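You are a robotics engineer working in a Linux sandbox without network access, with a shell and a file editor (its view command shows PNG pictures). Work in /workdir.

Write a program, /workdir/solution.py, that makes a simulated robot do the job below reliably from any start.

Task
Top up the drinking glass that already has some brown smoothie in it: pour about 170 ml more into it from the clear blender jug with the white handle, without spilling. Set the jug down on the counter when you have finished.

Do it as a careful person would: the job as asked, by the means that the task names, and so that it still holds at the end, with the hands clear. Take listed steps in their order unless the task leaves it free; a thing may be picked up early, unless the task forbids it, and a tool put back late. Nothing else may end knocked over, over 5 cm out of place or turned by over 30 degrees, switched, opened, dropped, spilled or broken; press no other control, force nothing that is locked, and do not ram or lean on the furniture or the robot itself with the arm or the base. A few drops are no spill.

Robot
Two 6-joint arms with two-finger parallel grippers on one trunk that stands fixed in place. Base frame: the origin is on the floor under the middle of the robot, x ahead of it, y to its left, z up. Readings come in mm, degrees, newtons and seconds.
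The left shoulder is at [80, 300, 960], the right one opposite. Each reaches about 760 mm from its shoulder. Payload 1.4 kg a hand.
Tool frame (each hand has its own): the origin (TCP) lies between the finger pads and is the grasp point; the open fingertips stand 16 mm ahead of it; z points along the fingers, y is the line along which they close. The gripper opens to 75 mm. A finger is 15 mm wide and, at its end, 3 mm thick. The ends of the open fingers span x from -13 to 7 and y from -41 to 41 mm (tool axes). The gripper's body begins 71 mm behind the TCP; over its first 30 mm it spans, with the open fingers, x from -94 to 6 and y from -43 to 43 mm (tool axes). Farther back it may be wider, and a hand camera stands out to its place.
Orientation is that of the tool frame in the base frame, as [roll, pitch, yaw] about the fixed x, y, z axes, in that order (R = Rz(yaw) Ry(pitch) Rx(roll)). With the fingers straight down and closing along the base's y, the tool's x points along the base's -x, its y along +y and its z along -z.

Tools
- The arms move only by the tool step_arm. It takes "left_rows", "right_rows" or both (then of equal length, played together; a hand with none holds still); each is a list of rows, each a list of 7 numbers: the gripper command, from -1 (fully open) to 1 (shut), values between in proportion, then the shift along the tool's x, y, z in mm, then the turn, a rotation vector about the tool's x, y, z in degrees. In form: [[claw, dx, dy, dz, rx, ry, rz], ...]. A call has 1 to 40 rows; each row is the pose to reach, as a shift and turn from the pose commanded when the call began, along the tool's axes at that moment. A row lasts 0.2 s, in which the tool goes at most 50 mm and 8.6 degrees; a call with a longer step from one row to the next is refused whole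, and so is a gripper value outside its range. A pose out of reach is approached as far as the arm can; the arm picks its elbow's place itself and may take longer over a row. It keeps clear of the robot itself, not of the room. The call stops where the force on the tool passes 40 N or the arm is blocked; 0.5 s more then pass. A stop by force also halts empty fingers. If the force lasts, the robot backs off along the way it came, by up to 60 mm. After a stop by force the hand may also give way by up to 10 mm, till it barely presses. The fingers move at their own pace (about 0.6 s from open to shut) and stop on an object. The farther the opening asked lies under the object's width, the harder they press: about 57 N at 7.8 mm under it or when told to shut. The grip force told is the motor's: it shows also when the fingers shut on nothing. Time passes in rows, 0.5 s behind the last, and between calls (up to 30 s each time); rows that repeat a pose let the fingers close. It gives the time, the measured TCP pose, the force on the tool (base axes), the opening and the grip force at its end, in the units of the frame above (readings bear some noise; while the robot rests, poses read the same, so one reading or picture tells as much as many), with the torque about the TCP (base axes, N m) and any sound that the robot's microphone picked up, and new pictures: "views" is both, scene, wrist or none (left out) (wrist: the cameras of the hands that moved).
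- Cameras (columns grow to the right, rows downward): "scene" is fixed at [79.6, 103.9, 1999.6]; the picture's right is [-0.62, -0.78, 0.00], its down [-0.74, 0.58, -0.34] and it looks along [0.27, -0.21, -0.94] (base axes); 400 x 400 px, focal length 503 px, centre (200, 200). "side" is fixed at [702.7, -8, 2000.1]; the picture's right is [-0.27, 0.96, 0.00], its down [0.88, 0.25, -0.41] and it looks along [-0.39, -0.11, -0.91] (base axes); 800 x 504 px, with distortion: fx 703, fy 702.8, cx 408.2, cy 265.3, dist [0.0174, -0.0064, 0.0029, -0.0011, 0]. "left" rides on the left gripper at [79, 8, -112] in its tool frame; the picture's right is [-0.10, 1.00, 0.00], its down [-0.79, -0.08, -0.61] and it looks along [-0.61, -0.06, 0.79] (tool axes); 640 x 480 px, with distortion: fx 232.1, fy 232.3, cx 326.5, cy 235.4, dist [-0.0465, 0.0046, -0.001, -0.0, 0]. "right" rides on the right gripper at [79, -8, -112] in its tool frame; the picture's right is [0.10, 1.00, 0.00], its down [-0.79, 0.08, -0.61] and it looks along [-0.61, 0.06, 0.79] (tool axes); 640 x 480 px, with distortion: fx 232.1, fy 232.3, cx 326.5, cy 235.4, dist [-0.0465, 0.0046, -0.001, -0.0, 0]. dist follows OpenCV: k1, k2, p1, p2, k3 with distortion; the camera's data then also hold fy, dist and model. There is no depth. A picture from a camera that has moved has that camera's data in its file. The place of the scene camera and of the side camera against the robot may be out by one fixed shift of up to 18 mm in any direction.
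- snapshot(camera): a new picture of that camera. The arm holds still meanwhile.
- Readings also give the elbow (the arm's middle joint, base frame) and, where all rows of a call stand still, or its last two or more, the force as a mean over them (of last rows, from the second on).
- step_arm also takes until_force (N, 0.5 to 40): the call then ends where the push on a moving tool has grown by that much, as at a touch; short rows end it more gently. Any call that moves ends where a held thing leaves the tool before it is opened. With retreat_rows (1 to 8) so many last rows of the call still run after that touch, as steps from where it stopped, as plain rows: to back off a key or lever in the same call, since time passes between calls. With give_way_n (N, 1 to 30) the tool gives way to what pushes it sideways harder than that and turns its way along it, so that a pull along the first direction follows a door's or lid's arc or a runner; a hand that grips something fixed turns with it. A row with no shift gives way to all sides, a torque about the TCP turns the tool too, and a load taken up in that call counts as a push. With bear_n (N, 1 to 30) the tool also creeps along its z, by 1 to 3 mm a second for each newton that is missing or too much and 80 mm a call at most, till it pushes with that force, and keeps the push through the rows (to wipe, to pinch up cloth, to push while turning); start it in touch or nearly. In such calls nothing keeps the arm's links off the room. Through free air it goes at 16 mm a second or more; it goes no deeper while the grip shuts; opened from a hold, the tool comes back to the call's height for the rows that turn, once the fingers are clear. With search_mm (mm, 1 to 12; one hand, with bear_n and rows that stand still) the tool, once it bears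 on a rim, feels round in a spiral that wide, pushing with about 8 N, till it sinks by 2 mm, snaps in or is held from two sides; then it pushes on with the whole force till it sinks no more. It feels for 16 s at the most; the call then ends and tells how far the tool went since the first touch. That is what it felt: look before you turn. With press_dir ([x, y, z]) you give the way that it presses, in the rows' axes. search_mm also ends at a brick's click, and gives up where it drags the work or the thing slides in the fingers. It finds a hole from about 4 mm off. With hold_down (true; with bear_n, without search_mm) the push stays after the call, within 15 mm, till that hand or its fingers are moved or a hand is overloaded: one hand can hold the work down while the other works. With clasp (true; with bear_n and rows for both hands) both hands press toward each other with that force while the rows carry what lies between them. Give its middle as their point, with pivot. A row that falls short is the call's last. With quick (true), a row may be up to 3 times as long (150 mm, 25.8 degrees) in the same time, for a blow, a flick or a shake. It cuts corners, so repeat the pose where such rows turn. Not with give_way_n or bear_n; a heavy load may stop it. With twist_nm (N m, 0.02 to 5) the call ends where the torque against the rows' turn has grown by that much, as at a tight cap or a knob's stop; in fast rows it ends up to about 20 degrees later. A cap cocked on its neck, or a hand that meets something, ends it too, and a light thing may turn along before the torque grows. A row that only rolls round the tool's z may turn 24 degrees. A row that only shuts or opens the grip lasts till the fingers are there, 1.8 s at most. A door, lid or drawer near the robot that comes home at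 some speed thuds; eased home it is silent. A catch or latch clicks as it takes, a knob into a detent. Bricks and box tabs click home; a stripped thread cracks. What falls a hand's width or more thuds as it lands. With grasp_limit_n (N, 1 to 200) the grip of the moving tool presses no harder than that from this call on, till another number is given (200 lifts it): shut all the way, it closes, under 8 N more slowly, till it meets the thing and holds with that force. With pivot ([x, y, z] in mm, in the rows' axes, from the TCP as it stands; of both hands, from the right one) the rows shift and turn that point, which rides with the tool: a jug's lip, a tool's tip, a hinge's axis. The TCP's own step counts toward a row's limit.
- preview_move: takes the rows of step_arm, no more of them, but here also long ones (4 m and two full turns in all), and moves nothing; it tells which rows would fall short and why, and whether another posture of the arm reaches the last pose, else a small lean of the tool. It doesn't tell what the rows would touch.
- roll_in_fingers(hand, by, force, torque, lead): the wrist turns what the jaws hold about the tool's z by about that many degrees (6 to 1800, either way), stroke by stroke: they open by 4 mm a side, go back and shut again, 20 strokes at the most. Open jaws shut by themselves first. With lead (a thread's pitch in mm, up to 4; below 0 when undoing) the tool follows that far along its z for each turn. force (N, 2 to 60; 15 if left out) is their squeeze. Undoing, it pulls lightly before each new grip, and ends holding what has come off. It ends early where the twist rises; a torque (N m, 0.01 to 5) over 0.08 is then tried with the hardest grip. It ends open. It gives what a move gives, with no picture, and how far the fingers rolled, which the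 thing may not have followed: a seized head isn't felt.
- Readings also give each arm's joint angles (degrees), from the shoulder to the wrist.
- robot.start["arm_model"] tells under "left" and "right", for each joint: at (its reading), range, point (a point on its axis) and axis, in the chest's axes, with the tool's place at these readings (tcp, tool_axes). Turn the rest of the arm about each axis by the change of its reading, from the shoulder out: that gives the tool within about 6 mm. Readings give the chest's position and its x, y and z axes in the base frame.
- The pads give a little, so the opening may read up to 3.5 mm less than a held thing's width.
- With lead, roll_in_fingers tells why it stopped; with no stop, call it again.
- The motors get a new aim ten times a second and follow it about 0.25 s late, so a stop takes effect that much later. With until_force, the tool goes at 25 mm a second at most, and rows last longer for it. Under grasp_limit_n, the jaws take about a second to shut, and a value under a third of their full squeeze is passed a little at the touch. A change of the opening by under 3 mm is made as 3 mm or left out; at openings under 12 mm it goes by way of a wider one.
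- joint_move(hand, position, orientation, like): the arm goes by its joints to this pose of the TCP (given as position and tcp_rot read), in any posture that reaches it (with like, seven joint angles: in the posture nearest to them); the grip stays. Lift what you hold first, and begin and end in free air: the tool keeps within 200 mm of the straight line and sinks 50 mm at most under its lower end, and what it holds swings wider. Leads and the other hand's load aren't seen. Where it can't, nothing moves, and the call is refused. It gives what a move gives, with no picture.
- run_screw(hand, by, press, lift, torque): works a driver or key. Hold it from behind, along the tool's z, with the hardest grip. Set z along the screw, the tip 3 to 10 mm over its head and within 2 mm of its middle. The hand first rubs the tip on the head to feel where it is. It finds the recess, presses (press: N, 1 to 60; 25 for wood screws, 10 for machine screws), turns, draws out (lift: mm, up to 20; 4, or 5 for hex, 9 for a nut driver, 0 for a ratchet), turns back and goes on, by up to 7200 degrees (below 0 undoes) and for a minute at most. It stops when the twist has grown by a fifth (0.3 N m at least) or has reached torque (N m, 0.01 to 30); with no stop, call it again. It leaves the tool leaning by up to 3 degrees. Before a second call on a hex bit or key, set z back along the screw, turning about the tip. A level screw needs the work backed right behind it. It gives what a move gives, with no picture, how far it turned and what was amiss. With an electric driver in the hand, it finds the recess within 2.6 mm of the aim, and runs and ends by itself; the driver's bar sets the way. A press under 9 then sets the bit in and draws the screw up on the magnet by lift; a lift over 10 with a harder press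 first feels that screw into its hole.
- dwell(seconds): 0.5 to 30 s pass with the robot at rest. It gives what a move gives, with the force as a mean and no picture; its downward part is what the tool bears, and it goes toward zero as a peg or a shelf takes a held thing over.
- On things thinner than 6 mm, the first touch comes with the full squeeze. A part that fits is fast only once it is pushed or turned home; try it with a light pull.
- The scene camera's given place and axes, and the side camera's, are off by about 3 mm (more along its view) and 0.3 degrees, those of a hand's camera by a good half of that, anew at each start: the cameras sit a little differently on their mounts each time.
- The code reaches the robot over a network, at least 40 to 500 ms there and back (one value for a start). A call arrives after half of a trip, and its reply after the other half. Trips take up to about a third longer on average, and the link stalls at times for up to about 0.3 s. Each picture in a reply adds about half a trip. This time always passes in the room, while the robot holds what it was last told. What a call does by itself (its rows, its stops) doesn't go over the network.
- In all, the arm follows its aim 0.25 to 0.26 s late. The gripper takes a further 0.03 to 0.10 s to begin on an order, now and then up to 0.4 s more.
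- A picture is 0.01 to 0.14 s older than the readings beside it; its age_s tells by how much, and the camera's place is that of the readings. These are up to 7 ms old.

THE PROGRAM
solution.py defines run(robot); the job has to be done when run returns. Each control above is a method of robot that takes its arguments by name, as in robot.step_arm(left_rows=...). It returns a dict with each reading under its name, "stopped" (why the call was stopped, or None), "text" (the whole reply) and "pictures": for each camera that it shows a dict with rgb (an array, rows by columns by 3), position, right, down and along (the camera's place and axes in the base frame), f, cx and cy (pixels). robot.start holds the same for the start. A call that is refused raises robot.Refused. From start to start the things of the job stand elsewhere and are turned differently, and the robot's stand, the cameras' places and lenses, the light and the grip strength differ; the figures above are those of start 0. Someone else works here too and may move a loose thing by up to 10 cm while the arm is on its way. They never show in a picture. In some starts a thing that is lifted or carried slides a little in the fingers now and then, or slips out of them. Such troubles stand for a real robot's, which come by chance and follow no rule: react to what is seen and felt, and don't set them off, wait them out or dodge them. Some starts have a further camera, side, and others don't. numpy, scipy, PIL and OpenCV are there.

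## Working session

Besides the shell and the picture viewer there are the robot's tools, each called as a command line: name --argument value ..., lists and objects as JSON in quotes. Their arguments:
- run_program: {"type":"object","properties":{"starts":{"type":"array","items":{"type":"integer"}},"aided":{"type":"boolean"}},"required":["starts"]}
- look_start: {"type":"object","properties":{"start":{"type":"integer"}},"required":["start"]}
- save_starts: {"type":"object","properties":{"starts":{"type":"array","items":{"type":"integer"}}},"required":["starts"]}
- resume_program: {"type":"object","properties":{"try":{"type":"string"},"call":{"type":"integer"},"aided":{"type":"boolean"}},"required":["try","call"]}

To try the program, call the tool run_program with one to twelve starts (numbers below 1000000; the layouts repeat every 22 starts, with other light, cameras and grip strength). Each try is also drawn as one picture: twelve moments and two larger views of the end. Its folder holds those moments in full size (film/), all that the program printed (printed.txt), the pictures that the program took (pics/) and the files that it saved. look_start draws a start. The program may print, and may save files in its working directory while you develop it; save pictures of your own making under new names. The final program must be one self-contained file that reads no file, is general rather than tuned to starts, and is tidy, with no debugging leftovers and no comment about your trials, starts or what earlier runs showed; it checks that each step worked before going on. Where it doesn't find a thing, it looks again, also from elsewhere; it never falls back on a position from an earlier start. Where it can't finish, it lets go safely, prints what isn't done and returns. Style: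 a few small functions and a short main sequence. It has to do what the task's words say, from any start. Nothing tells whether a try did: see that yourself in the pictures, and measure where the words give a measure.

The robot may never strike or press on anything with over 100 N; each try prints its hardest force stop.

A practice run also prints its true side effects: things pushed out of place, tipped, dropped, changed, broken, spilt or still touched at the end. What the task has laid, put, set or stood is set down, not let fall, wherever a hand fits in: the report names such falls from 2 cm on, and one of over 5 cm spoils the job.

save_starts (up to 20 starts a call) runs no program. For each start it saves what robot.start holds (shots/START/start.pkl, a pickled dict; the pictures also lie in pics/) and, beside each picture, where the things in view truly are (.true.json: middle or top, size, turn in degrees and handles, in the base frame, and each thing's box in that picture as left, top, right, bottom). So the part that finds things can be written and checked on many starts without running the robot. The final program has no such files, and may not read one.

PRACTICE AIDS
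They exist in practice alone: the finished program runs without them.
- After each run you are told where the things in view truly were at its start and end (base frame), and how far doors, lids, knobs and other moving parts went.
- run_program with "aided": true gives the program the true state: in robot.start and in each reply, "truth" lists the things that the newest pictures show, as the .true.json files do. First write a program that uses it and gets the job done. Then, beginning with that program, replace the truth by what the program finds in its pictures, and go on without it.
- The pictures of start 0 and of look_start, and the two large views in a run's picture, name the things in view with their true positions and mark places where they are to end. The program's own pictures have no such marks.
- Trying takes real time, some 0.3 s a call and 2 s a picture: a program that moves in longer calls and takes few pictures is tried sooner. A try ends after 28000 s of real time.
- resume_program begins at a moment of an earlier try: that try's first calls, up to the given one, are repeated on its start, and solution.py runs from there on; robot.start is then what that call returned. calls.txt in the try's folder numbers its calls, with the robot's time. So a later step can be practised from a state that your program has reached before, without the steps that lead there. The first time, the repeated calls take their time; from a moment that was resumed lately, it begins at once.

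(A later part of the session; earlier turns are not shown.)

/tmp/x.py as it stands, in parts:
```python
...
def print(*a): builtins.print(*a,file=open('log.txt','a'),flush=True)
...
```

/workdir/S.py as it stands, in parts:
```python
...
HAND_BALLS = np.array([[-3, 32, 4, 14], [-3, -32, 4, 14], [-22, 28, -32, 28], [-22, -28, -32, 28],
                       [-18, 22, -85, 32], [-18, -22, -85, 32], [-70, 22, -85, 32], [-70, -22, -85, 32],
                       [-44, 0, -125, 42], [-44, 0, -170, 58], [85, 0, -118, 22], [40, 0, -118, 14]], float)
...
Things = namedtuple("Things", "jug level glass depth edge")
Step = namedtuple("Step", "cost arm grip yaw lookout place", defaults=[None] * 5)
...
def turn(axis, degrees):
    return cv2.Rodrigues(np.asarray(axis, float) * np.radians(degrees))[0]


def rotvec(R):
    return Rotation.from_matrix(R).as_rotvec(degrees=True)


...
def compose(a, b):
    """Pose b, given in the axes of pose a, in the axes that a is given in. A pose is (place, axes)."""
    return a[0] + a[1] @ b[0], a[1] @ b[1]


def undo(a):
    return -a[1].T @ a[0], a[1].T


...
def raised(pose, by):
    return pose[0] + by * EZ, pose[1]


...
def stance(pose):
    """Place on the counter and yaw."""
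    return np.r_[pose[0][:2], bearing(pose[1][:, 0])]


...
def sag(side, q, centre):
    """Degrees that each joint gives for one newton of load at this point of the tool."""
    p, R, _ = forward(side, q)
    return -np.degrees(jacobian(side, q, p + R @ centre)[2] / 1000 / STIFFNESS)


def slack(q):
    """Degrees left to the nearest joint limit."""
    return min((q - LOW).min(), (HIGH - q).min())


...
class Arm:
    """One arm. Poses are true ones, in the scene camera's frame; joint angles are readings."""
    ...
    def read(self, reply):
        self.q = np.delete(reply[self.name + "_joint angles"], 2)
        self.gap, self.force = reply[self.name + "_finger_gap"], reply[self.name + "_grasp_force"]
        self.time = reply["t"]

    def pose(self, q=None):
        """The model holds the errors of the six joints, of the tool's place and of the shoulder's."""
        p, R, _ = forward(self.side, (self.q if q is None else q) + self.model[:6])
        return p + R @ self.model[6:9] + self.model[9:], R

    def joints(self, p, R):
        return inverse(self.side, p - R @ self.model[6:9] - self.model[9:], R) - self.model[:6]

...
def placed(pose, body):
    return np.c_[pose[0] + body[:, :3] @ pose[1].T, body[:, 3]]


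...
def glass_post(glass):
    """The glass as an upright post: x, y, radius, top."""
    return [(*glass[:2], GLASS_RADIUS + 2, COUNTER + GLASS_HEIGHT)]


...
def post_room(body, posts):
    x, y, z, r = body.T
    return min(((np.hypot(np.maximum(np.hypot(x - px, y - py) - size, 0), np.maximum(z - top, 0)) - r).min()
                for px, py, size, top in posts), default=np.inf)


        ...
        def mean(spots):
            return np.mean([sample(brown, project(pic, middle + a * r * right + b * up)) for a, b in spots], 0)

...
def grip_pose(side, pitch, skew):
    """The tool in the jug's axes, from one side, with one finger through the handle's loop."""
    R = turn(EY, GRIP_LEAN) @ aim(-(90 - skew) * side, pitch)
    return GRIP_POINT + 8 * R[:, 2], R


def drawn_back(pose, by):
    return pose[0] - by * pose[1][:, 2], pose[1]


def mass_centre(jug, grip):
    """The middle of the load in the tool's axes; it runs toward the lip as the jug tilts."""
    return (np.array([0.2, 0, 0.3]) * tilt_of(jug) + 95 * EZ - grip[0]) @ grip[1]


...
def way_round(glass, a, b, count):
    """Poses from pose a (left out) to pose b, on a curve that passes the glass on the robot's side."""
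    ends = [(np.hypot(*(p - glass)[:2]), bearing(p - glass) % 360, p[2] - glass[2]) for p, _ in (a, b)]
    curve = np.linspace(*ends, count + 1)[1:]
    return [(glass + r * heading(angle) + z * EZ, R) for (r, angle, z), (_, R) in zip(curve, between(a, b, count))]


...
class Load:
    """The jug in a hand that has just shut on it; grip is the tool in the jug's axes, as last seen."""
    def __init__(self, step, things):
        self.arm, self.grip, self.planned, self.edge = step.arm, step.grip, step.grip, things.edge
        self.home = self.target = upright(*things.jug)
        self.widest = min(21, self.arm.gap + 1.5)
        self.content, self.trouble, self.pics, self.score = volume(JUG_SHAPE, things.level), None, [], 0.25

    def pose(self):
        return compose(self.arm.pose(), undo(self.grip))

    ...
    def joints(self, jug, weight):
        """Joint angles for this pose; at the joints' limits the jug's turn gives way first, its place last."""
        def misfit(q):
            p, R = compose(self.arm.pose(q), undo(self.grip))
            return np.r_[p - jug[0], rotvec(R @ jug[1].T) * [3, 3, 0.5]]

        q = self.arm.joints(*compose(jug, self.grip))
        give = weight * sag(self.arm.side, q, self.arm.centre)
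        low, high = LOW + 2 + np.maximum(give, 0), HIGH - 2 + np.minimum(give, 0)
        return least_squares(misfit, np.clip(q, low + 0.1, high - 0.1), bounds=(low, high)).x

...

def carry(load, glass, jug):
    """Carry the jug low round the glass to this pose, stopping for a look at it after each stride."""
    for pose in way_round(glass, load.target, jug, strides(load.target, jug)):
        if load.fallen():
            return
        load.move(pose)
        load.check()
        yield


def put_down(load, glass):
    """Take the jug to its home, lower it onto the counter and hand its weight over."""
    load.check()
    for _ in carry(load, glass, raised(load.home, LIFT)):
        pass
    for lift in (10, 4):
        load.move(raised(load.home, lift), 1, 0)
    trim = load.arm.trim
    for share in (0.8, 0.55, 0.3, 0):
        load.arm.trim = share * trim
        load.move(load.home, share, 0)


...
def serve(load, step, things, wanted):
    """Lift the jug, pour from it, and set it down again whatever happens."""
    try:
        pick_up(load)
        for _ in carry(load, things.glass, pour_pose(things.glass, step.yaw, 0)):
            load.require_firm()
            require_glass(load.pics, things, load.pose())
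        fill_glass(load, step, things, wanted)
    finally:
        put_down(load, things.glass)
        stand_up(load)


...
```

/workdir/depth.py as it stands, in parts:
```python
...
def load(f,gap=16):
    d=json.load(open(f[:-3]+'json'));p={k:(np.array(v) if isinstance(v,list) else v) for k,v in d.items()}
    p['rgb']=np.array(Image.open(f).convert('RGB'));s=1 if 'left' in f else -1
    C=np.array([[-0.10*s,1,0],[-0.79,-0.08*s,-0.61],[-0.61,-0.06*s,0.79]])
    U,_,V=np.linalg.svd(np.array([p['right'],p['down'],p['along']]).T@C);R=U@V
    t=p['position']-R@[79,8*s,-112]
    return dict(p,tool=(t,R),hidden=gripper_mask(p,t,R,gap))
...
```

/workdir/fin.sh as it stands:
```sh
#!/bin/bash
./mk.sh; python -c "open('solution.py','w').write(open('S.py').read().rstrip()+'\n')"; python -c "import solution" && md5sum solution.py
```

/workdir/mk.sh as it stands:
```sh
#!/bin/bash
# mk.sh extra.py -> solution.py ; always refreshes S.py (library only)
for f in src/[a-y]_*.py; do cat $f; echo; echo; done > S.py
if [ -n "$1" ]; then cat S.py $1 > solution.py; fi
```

```bash
cd /workdir && python - <<'E'
def sub(f,a,b,n=1):
    s=open(f).read();assert s.count(a)==n,(f,a,s.count(a));open(f,'w').write(s.replace(a,b))
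g='src/g_act.py'
sub(g,'''        self.widest = min(21, self.arm.gap + 1.5)
''','''        self.glass, self.widest = things.glass, min(21, self.arm.gap + 1.5)
''')
sub(g,'''        """Joint angles for this pose; at the joints' limits the jug's turn gives way first, its place last."""
        def misfit(q):
            p, R = compose(self.arm.pose(q), undo(self.grip))
            return np.r_[p - jug[0], rotvec(R @ jug[1].T) * [3, 3, 0.5]]
''','''        """Joint angles for this pose; at their limits or the glass, the jug's turn gives way first, its place last."""
        def misfit(q):
            hand = self.arm.pose(q)
            p, R = compose(hand, undo(self.grip))
            room = post_room(placed(hand, HAND_BALLS), glass_post(self.glass))
            return np.r_[p - jug[0], rotvec(R @ jug[1].T) * [3, 3, 0.5], 2 * max(0, 10 - room)]
''')
sub(g,'def carry(load, glass, jug):','def carry(load, jug):')
sub(g,'way_round(glass, load.target, jug,','way_round(load.glass, load.target, jug,')
sub(g,'def put_down(load, glass):','def put_down(load):')
sub(g,'carry(load, glass, raised(','carry(load, raised(')
h='src/h_main.py'
sub(h,'carry(load, things.glass, pour_pose','carry(load, pour_pose')
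sub(h,'put_down(load, things.glass)','put_down(load)')
E
./mk.sh; awk 'length>120' S.py; cat > t_room.py <<'E'
import time
from S import *
np.set_printoptions(precision=1,suppress=True,linewidth=200)
a=Arm.__new__(Arm);a.side=1;a.model=np.zeros(12);a.gap=16;a.centre=np.zeros(3)
th=Things(np.array([437.5,-87.1,-134]),100,np.array([513.9,95.4,940]),40,380)
gp=grip_pose(-1,3,0);L=Load(Step(0,a,gp),th)
for off,rv in (([0,0,0],[0,0,0]),([0,-3,5],[-4.6,0,1]),([1,1,15],[-13,0,3.4]),([2,1,16],[-20,0,10]),([2,1,16],[-20,0,30]),([2,1,16],[-30,5,-25]),([0,0,10],[10,0,-10])):
    L.grip=(gp[0]+off,turn(rv,1).T@gp[1]);a.centre=mass_centre(L.home,L.grip)
    for lift in (20,0):
        jug=raised(L.home,lift);t=time.time();q=L.joints(jug,8);dt=time.time()-t;j=compose(a.pose(q),undo(L.grip))
        rm=lambda pose:[round(post_room(placed(drawn_back(pose,b),HAND_BALLS),glass_post(th.glass))) for b in (0,39,78)]
        print(rv,lift,'was',rm(compose(jug,L.grip)),'now',rm(a.pose(q)),'jug off',j[0]-jug[0],rotvec(j[1]@jug[1].T),'slack',round(slack(q)),f'{dt*1000:.0f} ms')
E
python t_room.py
```

```text
[0, 0, 0] 20 was [11, 38, 71] now [11, 38, 71] jug off [-0. -0.  0.] [ 0.  0. -0.] slack 71 3 ms
[0, 0, 0] 0 was [11, 38, 58] now [11, 38, 58] jug off [ 0. -0.  0.] [ 0.  0. -0.] slack 67 2 ms
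[-4.6, 0, 1] 20 was [7, 33, 65] now [10, 37, 69] jug off [-0.1 -0.   0. ] [ 0.  -0.   1.1] slack 63 8 ms
[-4.6, 0, 1] 0 was [7, 33, 57] now [10, 37, 57] jug off [-0.1 -0.   0. ] [ 0.  -0.   1.1] slack 59 7 ms
[-13, 0, 3.4] 20 was [-4, 15, 45] now [10, 34, 65] jug off [-0.5 -0.2 -0. ] [ 0.  -0.1  5.7] slack 48 8 ms
[-13, 0, 3.4] 0 was [-4, 15, 45] now [10, 34, 56] jug off [-0.5 -0.2 -0. ] [ 0.  -0.1  5.7] slack 44 8 ms
[-20, 0, 10] 20 was [-18, -8, 19] now [10, 33, 63] jug off [-1.1 -0.4 -0. ] [ 0.  -0.2 12.3] slack 34 11 ms
[-20, 0, 10] 0 was [-18, -8, 19] now [10, 33, 49] jug off [-1.1 -0.4 -0. ] [ 0.  -0.2 12.3] slack 30 13 ms
[-20, 0, 30] 20 was [-22, -22, -6] now [-22, -22, -6] jug off [ 0.  0. -0.] [ 0.  0. -0.] slack 28 2 ms
[-20, 0, 30] 0 was [-22, -22, -6] now [-22, -22, -6] jug off [0. 0. 0.] [ 0.  0. -0.] slack 24 2 ms
[-30, 5, -25] 20 was [52, 58, 59] now [52, 58, 59] jug off [ 0.  0. -0.] [-0.  0.  0.] slack 19 2 ms
[-30, 5, -25] 0 was [40, 45, 41] now [40, 45, 41] jug off [ 0. -0.  0.] [-0.  0.  0.] slack 15 2 ms
[10, 0, -10] 20 was [46, 75, 101] now [46, 75, 101] jug off [0. 0. 0.] [0. 0. 0.] slack 68 2 ms
[10, 0, -10] 0 was [38, 68, 81] now [38, 68, 81] jug off [0. 0. 0.] [ 0.  0. -0.] slack 73 2 ms
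```

```bash
cd /workdir && python - <<'E'
def sub(f,a,b,n=1):
    s=open(f).read();assert s.count(a)==n,(f,a,s.count(a));open(f,'w').write(s.replace(a,b))
g='src/g_act.py'
sub(g,'''        q = self.arm.joints(*compose(jug, self.grip))
        give = weight * sag(self.arm.side, q, self.arm.centre)
''','''        give = weight * sag(self.arm.side, self.arm.joints(*compose(jug, self.grip)), self.arm.centre)
''')
sub(g,'np.clip(q, low + 0.1, high - 0.1)','np.clip(self.arm.goal, low + 0.1, high - 0.1)')
E
./mk.sh; awk 'length>120' S.py; sed -i 's/^for off,rv in/a.goal=a.joints(*compose(L.home,gp))\nfor off,rv in/' t_room.py; python t_room.py; cat > t_conv.py <<'E'
# recorded loaded moves: does the solver, started from the previous goal, reach the same joints as before?
import glob,pickle,time
from S import *
import cand_073 as O
worst=[];tt=[]
for d in sorted(glob.glob('runs/068_*')+glob.glob('runs/079_*')+glob.glob('runs/07[012]_*')):
    try: M=pickle.load(open(d+'/moves.pkl','rb'))
    except Exception: continue
    last={};w=0
    for m in M:
        side,goal,weight=m[0],m[2],m[6]
        if weight>0 and side in last:
            a=Arm.__new__(Arm);a.side=side;a.model=np.zeros(12);a.gap=16;a.goal=last[side]
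            hand=a.pose(goal);gp=max((grip_pose(s,3,0) for s in (1,-1)),key=lambda g:compose(hand,undo(g))[1][2,2]-2*max(0,compose(hand,undo(g))[1][2,0]))
            jug=compose(hand,undo(gp));a.centre=mass_centre(jug,gp)
            th=Things(stance(jug),100,np.array([5000,0,940.]),40,380)
            t=time.time();q=Load(Step(0,a,gp),th).joints(jug,weight);tt.append(time.time()-t)
            q0=O.Load(O.Step(0,a,gp),th).joints(jug,weight);w=max(w,abs(q-q0).max())
        last[side]=goal
    worst.append(round(w,3))
print(worst,len(tt),np.mean(tt),max(tt))
E
python t_conv.py
```

```text
[0, 0, 0] 20 was [11, 38, 71] now [11, 38, 71] jug off [0. 0. 0.] [ 0. -0.  0.] slack 71 12 ms
[0, 0, 0] 0 was [11, 38, 58] now [11, 38, 58] jug off [ 0. -0.  0.] [ 0.  0. -0.] slack 67 2 ms
[-4.6, 0, 1] 20 was [7, 33, 65] now [10, 37, 69] jug off [-0.1 -0.  -0. ] [ 0.  -0.   1.1] slack 63 15 ms
[-4.6, 0, 1] 0 was [7, 33, 57] now [10, 37, 57] jug off [-0.1 -0.  -0. ] [ 0.  -0.   1.1] slack 59 14 ms
[-13, 0, 3.4] 20 was [-4, 15, 45] now [10, 34, 65] jug off [-0.5 -0.2 -0. ] [ 0.  -0.1  5.7] slack 48 16 ms
[-13, 0, 3.4] 0 was [-4, 15, 45] now [10, 34, 56] jug off [-0.5 -0.2  0. ] [ 0.  -0.1  5.7] slack 44 12 ms
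[-20, 0, 10] 20 was [-18, -8, 19] now [10, 33, 63] jug off [-1.1 -0.4 -0. ] [ 0.  -0.2 12.3] slack 34 15 ms
[-20, 0, 10] 0 was [-18, -8, 19] now [10, 33, 49] jug off [-1.1 -0.4 -0. ] [ 0.  -0.2 12.3] slack 30 13 ms
[-20, 0, 30] 20 was [-22, -22, -6] now [10, 37, 69] jug off [-1.8 -0.   0. ] [-0.1 -0.3 23.2] slack 34 19 ms
[-20, 0, 30] 0 was [-22, -22, -6] now [10, 37, 52] jug off [-1.8 -0.  -0. ] [-0.1 -0.3 23.2] slack 29 21 ms
[-30, 5, -25] 20 was [52, 58, 59] now [52, 58, 59] jug off [-0.  0. -0.] [ 0.  0. -0.] slack 19 14 ms
[-30, 5, -25] 0 was [40, 45, 41] now [40, 45, 41] jug off [ 0. -0.  0.] [-0. -0. -0.] slack 15 16 ms
[10, 0, -10] 20 was [46, 75, 101] now [46, 75, 101] jug off [0. 0. 0.] [-0. -0.  0.] slack 68 10 ms
[10, 0, -10] 0 was [38, 68, 81] now [38, 68, 81] jug off [ 0. -0. -0.] [ 0.  0. -0.] slack 73 13 ms
[np.float64(0.0), np.float64(0.0), np.float64(0.0), np.float64(0.0), np.float64(0.0), np.float64(0.0), np.float64(0.0), np.float64(0.0), np.float64(0.0), np.float64(0.0), np.float64(0.0), np.float64(0.0), np.float64(0.0), np.float64(0.0), np.float64(0.0), np.float64(0.0), np.float64(0.0), np.float64(0.0), np.float64(0.0), np.float64(0.0), np.float64(0.0), np.float64(0.0), np.float64(0.0), np.float64(0.0), np.float64(0.0), np.float64(0.0), np.float64(0.0), np.float64(0.0), np.float64(0.0), np.float64(0.0), np.float64(0.0), np.float64(0.0), np.float64(0.0), np.float64(0.0), np.float64(0.0), np.float64(0.0)] 1614 0.007699447493570888 0.02608323097229004
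```

```bash
cd /workdir && ./fin.sh && cp solution.py cand_080.py && cp -r src src_bak15 && python -m pyflakes solution.py 2>/dev/null; python - <<'E'
import random,glob,re,os
used={int(re.search(r'start(\d+)',d)[1]) for d in glob.glob('runs/*start*')}|{int(x) for x in os.listdir('shots') if x.isdigit()}
random.seed(2024)
for batch in ([1,9,16,12,4,0,5,8,10,19,3,7],[2,6,11,13,14,15,17,18,20,21,1,9],[16,12,4,0,5,8,10,19,3,7,15,2]):
    out=[]
    for L in batch:
        while True:
            s=random.randrange(1000,999999)
            if s%22==L and s not in used: out.append(s);used.add(s);break
    print(out)
E
```

```text
1b81cb41194c8d6bf61d19f5c9764fcc  solution.py
[812989, 410265, 442502, 893696, 659608, 730378, 183177, 251908, 143362, 520275, 512757, 613301]
[174088, 132402, 110363, 656251, 521524, 113711, 668597, 598308, 964500, 307009, 409333, 613369]
[597998, 450352, 957664, 461978, 704643, 59584, 105522, 378837, 896569, 464449, 344139, 672652]
```

run_program --starts '[812989,410265,442502,893696,659608,730378,183177,251908,143362,520275,512757,613301]'

```text
start 812989: the program ran to its end; ended at 269 s after 328 calls; force stops 0; side effects: none; picture: runs/080_start812989/film.png
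truly, at the start (base frame, mm): blender jug middle [455.0, -89.0, 1063.0], turned -155.0 degrees; patterned glass middle [515.0, 88.0, 997.0], turned -16.0 degrees; top left drawer middle [574.0, 395.0, 813.0], slid to 0.0 (shut 0.0, open 475.0); blender speed dial middle [597.0, 550.0, 993.0], turned to 0.0 degrees (shut 0.0, open 135.0); spinach leaf middle [643.0, -463.0, 960.0], turned -101.0 degrees; spinach leaf middle [656.0, -586.0, 958.0], turned -124.0 degrees
truly, at the end (base frame, mm): blender jug middle [445.0, -77.0, 1063.0], turned -133.0 degrees; patterned glass middle [515.0, 88.0, 997.0], turned -16.0 degrees; pulse button middle [603.0, 490.0, 986.0], slid to -0.0 (shut 0.0, open 4.0)
truly, parts that move: top left drawer slides from 0 (shut) to 475 (open) mm: 0 at the start, 0 to 0 on the way, 0 at the end; blender speed dial turns from 0 (shut) to 135 (open) degrees: 0 at the start, 0 to 0 on the way, 0 at the end; pulse button slides from 0 (shut) to 4 (open) mm: -0 at the start, -0 to -0 on the way, -0 at the end; drive coupling turns from 0 (shut) to 360 (open) degrees: 0 at the start, 0 to 0 on the way, 0 at the end
Done: about 170 ml poured into the glass, and the jug stands on the counter.

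start 410265: the program ran to its end; ended at 272 s after 314 calls; force stops 0; side effects: none; picture: runs/080_start410265/film.png
truly, at the start (base frame, mm): blender jug middle [499.0, -82.0, 1063.0], turned -173.0 degrees; patterned glass middle [642.0, 155.0, 997.0], turned -49.0 degrees; top left drawer middle [574.0, 495.0, 813.0], slid to 0.0 (shut 0.0, open 475.0); spinach leaf middle [643.0, -363.0, 960.0], turned -101.0 degrees; spinach leaf middle [656.0, -486.0, 958.0], turned -124.0 degrees; pulse button middle [603.0, 590.0, 986.0], slid to -0.0 (shut 0.0, open 4.0); dish cloth middle [465.0, -828.0, 941.0], its own corners [[350.0, -784.0, 941.0], [351.0, -785.0, 943.0], [569.0, -769.0, 943.0], [569.0, -767.0, 941.0]], 52% lying open
truly, at the end (base frame, mm): blender jug middle [503.0, -79.0, 1063.0], turned -174.0 degrees; patterned glass middle [642.0, 155.0, 997.0], turned -49.0 degrees; spinach leaf middle [643.0, -363.0, 960.0], turned -101.0 degrees
truly, parts that move: top left drawer slides from 0 (shut) to 475 (open) mm: 0 at the start, 0 to 0 on the way, 0 at the end; pulse button slides from 0 (shut) to 4 (open) mm: -0 at the start, -0 to -0 on the way, -0 at the end; blender speed dial turns from 0 (shut) to 135 (open) degrees: 0 at the start, 0 to 0 on the way, 0 at the end; drive coupling turns from 0 (shut) to 360 (open) degrees: 0 at the start, 0 to 0 on the way, 0 at the end
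Done: about 156 ml poured into the glass, and the jug stands on the counter.

start 442502: the program ran to its end; ended at 179 s after 294 calls; force stops 0; side effects: none; picture: runs/080_start442502/film.png
truly, at the start (base frame, mm): blender jug middle [511.0, -63.0, 1063.0], turned -2.0 degrees; patterned glass middle [672.0, 222.0, 997.0], turned 171.0 degrees; top left drawer middle [624.0, 495.0, 813.0], slid to 0.0 (shut 0.0, open 475.0)
truly, at the end (base frame, mm): blender jug middle [507.0, -62.0, 1063.0], turned -2.0 degrees; patterned glass middle [672.0, 222.0, 997.0], turned 171.0 degrees
truly, parts that move: top left drawer slides from 0 (shut) to 475 (open) mm: 0 at the start, 0 to 0 on the way, 0 at the end
Done: about 171 ml poured into the glass, and the jug stands on the counter.

start 893696: the program ran to its end; ended at 166 s after 288 calls; force stops 0; side effects: none; picture: runs/080_start893696/film.png
truly, at the start (base frame, mm): blender jug middle [615.0, -85.0, 1063.0], turned 15.0 degrees; patterned glass middle [547.0, 169.0, 997.0], turned 123.0 degrees; top left drawer middle [624.0, 445.0, 813.0], slid to 0.0 (shut 0.0, open 475.0); pulse button middle [653.0, 540.0, 986.0], slid to -0.0 (shut 0.0, open 4.0)
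truly, at the end (base frame, mm): blender jug middle [617.0, -78.0, 1063.0], turned 19.0 degrees; patterned glass middle [547.0, 169.0, 997.0], turned 123.0 degrees
truly, parts that move: top left drawer slides from 0 (shut) to 475 (open) mm: 0 at the start, 0 to 0 on the way, 0 at the end; pulse button slides from 0 (shut) to 4 (open) mm: -0 at the start, -0 to -0 on the way, -0 at the end
Done: about 166 ml poured into the glass, and the jug stands on the counter.

start 659608: the program ran to its end; ended at 267 s after 394 calls; force stops 0; side effects: none; picture: runs/080_start659608/film.png
truly, at the start (base frame, mm): blender jug middle [522.0, -184.0, 1063.0], turned -27.0 degrees; patterned glass middle [685.0, 74.0, 997.0], turned 33.0 degrees; top left drawer middle [624.0, 345.0, 813.0], slid to 0.0 (shut 0.0, open 475.0); blender speed dial middle [647.0, 500.0, 993.0], turned to 0.0 degrees (shut 0.0, open 135.0)
truly, at the end (base frame, mm): blender jug middle [487.0, -159.0, 1063.0], turned 30.0 degrees; patterned glass middle [685.0, 74.0, 997.0], turned 33.0 degrees
truly, parts that move: top left drawer slides from 0 (shut) to 475 (open) mm: 0 at the start, 0 to 0 on the way, 0 at the end; blender speed dial turns from 0 (shut) to 135 (open) degrees: 0 at the start, 0 to 0 on the way, 0 at the end; pulse button slides from 0 (shut) to 4 (open) mm: -0 at the start, -0 to -0 on the way, -0 at the end
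Looking again: the jug has slid in the fingers
Done: about 166 ml poured into the glass, and the jug stands on the counter.

start 730378: the program ran to its end; ended at 222 s after 245 calls; force stops 0; side effects: none; picture: runs/080_start730378/film.png
truly, at the start (base frame, mm): blender jug middle [451.0, -132.0, 1063.0], turned 111.0 degrees; patterned glass middle [437.0, 62.0, 997.0], turned 128.0 degrees; top left drawer middle [574.0, 445.0, 813.0], slid to 0.0 (shut 0.0, open 475.0); pulse button middle [603.0, 540.0, 986.0], slid to -0.0 (shut 0.0, open 4.0); spinach leaf middle [643.0, -413.0, 960.0], turned -101.0 degrees; blender speed dial middle [597.0, 600.0, 993.0], turned to 0.0 degrees (shut 0.0, open 135.0); spinach leaf middle [656.0, -536.0, 958.0], turned -124.0 degrees
truly, at the end (base frame, mm): blender jug middle [455.0, -129.0, 1063.0], turned 112.0 degrees; patterned glass middle [437.0, 62.0, 997.0], turned 128.0 degrees
truly, parts that move: top left drawer slides from 0 (shut) to 475 (open) mm: 0 at the start, 0 to 0 on the way, 0 at the end; pulse button slides from 0 (shut) to 4 (open) mm: -0 at the start, -0 to -0 on the way, -0 at the end; blender speed dial turns from 0 (shut) to 135 (open) degrees: 0 at the start, 0 to 0 on the way, 0 at the end
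Done: about 166 ml poured into the glass, and the jug stands on the counter.

start 183177: the program ran to its end; ended at 282 s after 369 calls; force stops 0; side effects: none; picture: runs/080_start183177/film.png
truly, at the start (base frame, mm): blender jug middle [640.0, -109.0, 1063.0], turned -102.0 degrees; patterned glass middle [597.0, 157.0, 997.0], turned -31.0 degrees; right counter cupboard door middle [527.0, -279.0, 530.0], turned to 0.0 degrees (shut 0.0, open 108.0)
truly, at the end (base frame, mm): blender jug middle [604.0, -137.0, 1063.0], turned 19.0 degrees; patterned glass middle [597.0, 157.0, 997.0], turned -31.0 degrees
truly, parts that move: right counter cupboard door turns from 0 (shut) to 108 (open) degrees: 0 at the start, 0 to 0 on the way, 0 at the end
Done: about 165 ml poured into the glass, and the jug stands on the counter.

start 251908: the program ran to its end; ended at 303 s after 326 calls; force stops 0; side effects: none; picture: runs/080_start251908/film.png
truly, at the start (base frame, mm): blender jug middle [572.0, -111.0, 1063.0], turned 115.0 degrees; patterned glass middle [646.0, 198.0, 997.0], turned 170.0 degrees; top left drawer middle [674.0, 445.0, 813.0], slid to 0.0 (shut 0.0, open 475.0); right counter cupboard door middle [477.0, -379.0, 530.0], turned to 0.0 degrees (shut 0.0, open 108.0)
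truly, at the end (base frame, mm): blender jug middle [552.0, -123.0, 1063.0], turned 63.0 degrees; patterned glass middle [646.0, 198.0, 997.0], turned 170.0 degrees
truly, parts that move: top left drawer slides from 0 (shut) to 475 (open) mm: 0 at the start, 0 to 0 on the way, 0 at the end; right counter cupboard door turns from 0 (shut) to 108 (open) degrees: 0 at the start, 0 to 0 on the way, 0 at the end
Done: about 171 ml poured into the glass, and the jug stands on the counter.

start 143362: the program ran to its end; ended at 288 s after 383 calls; force stops 0; side effects: none; picture: runs/080_start143362/film.png
truly, at the start (base frame, mm): blender jug middle [489.0, -174.0, 1063.0], turned 2.0 degrees; patterned glass middle [557.0, 82.0, 997.0], turned -6.0 degrees; top left drawer middle [624.0, 445.0, 813.0], slid to 0.0 (shut 0.0, open 475.0); pulse button middle [653.0, 540.0, 986.0], slid to -0.0 (shut 0.0, open 4.0)
truly, at the end (base frame, mm): blender jug middle [501.0, -202.0, 1063.0], turned 59.0 degrees; patterned glass middle [557.0, 82.0, 997.0], turned -6.0 degrees
truly, parts that move: top left drawer slides from 0 (shut) to 475 (open) mm: 0 at the start, 0 to 0 on the way, 0 at the end; pulse button slides from 0 (shut) to 4 (open) mm: -0 at the start, -0 to -0 on the way, -0 at the end
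Looking again: the handle does not sit firmly in the fingers
Done: about 162 ml poured into the glass, and the jug stands on the counter.

start 520275: the program ran to its end; ended at 195 s after 270 calls; force stops 0; side effects: none; picture: runs/080_start520275/film.png
truly, at the start (base frame, mm): blender jug middle [550.0, -117.0, 1063.0], turned 7.0 degrees; patterned glass middle [524.0, 96.0, 997.0], turned -57.0 degrees; pulse button middle [603.0, 490.0, 986.0], slid to -0.0 (shut 0.0, open 4.0); top left drawer middle [574.0, 395.0, 813.0], slid to 0.0 (shut 0.0, open 475.0); blender speed dial middle [597.0, 550.0, 993.0], turned to 0.0 degrees (shut 0.0, open 135.0); spinach leaf middle [643.0, -463.0, 960.0], turned -101.0 degrees; spinach leaf middle [656.0, -586.0, 958.0], turned -124.0 degrees
truly, at the end (base frame, mm): blender jug middle [557.0, -115.0, 1063.0], turned 8.0 degrees; patterned glass middle [524.0, 96.0, 997.0], turned -57.0 degrees; pulse button middle [603.0, 490.0, 986.0], slid to -0.0 (shut 0.0, open 4.0)
truly, parts that move: pulse button slides from 0 (shut) to 4 (open) mm: -0 at the start, -0 to -0 on the way, -0 at the end; top left drawer slides from 0 (shut) to 475 (open) mm: 0 at the start, 0 to 0 on the way, 0 at the end; blender speed dial turns from 0 (shut) to 135 (open) degrees: 0 at the start, 0 to 0 on the way, 0 at the end
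Done: about 162 ml poured into the glass, and the jug stands on the counter.

start 512757: the program ran to its end; ended at 279 s after 259 calls; force stops 0; side effects: none; picture: runs/080_start512757/film.png
truly, at the start (base frame, mm): blender jug middle [521.0, -297.0, 1063.0], turned 124.0 degrees; patterned glass middle [547.0, 56.0, 997.0], turned -136.0 degrees; pulse button middle [653.0, 490.0, 986.0], slid to -0.0 (shut 0.0, open 4.0); top left drawer middle [624.0, 395.0, 813.0], slid to 0.0 (shut 0.0, open 475.0); blender speed dial middle [647.0, 550.0, 993.0], turned to 0.0 degrees (shut 0.0, open 135.0)
truly, at the end (base frame, mm): blender jug middle [522.0, -292.0, 1063.0], turned 124.0 degrees; patterned glass middle [547.0, 56.0, 997.0], turned -136.0 degrees
truly, parts that move: pulse button slides from 0 (shut) to 4 (open) mm: -0 at the start, -0 to -0 on the way, -0 at the end; top left drawer slides from 0 (shut) to 475 (open) mm: 0 at the start, 0 to 0 on the way, 0 at the end; blender speed dial turns from 0 (shut) to 135 (open) degrees: 0 at the start, 0 to 0 on the way, 0 at the end
Done: about 172 ml poured into the glass, and the jug stands on the counter.

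start 613301: the program ran to its end; ended at 232 s after 291 calls; force stops 0; side effects: none; picture: runs/080_start613301/film.png
truly, at the start (base frame, mm): blender jug middle [583.0, -163.0, 1063.0], turned 55.0 degrees; patterned glass middle [698.0, 181.0, 997.0], turned 56.0 degrees; top left drawer middle [624.0, 445.0, 813.0], slid to 0.0 (shut 0.0, open 475.0); pulse button middle [653.0, 540.0, 986.0], slid to -0.0 (shut 0.0, open 4.0)
truly, at the end (base frame, mm): blender jug middle [582.0, -150.0, 1063.0], turned 55.0 degrees; patterned glass middle [698.0, 181.0, 997.0], turned 56.0 degrees
truly, parts that move: top left drawer slides from 0 (shut) to 475 (open) mm: 0 at the start, 0 to 0 on the way, 0 at the end; pulse button slides from 0 (shut) to 4 (open) mm: -0 at the start, -0 to -0 on the way, -0 at the end
Done: about 186 ml poured into the glass, and the jug stands on the counter.
```

```bash
cd /workdir && md5sum solution.py cand_080.py && python chk.py 080
```

```text
1b81cb41194c8d6bf61d19f5c9764fcc  solution.py
1b81cb41194c8d6bf61d19f5c9764fcc  cand_080.py
runs/080_start143362 glass had, gained; jug had, lost [104, 162, 387, 168]
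runs/080_start183177 glass had, gained; jug had, lost [101, 165, 486, 160]
runs/080_start251908 glass had, gained; jug had, lost [101, 171, 447, 165]
runs/080_start410265 glass had, gained; jug had, lost [103, 157, 413, 159]
runs/080_start442502 glass had, gained; jug had, lost [104, 171, 435, 172]
runs/080_start512757 glass had, gained; jug had, lost [103, 173, 496, 166]
runs/080_start520275 glass had, gained; jug had, lost [104, 161, 488, 154]
runs/080_start613301 glass had, gained; jug had, lost [102, 186, 387, 167]
runs/080_start659608 glass had, gained; jug had, lost [101, 166, 503, 175]
runs/080_start730378 glass had, gained; jug had, lost [104, 165, 502, 162]
runs/080_start812989 glass had, gained; jug had, lost [104, 170, 448, 168]
runs/080_start893696 glass had, gained; jug had, lost [103, 166, 452, 157]
```

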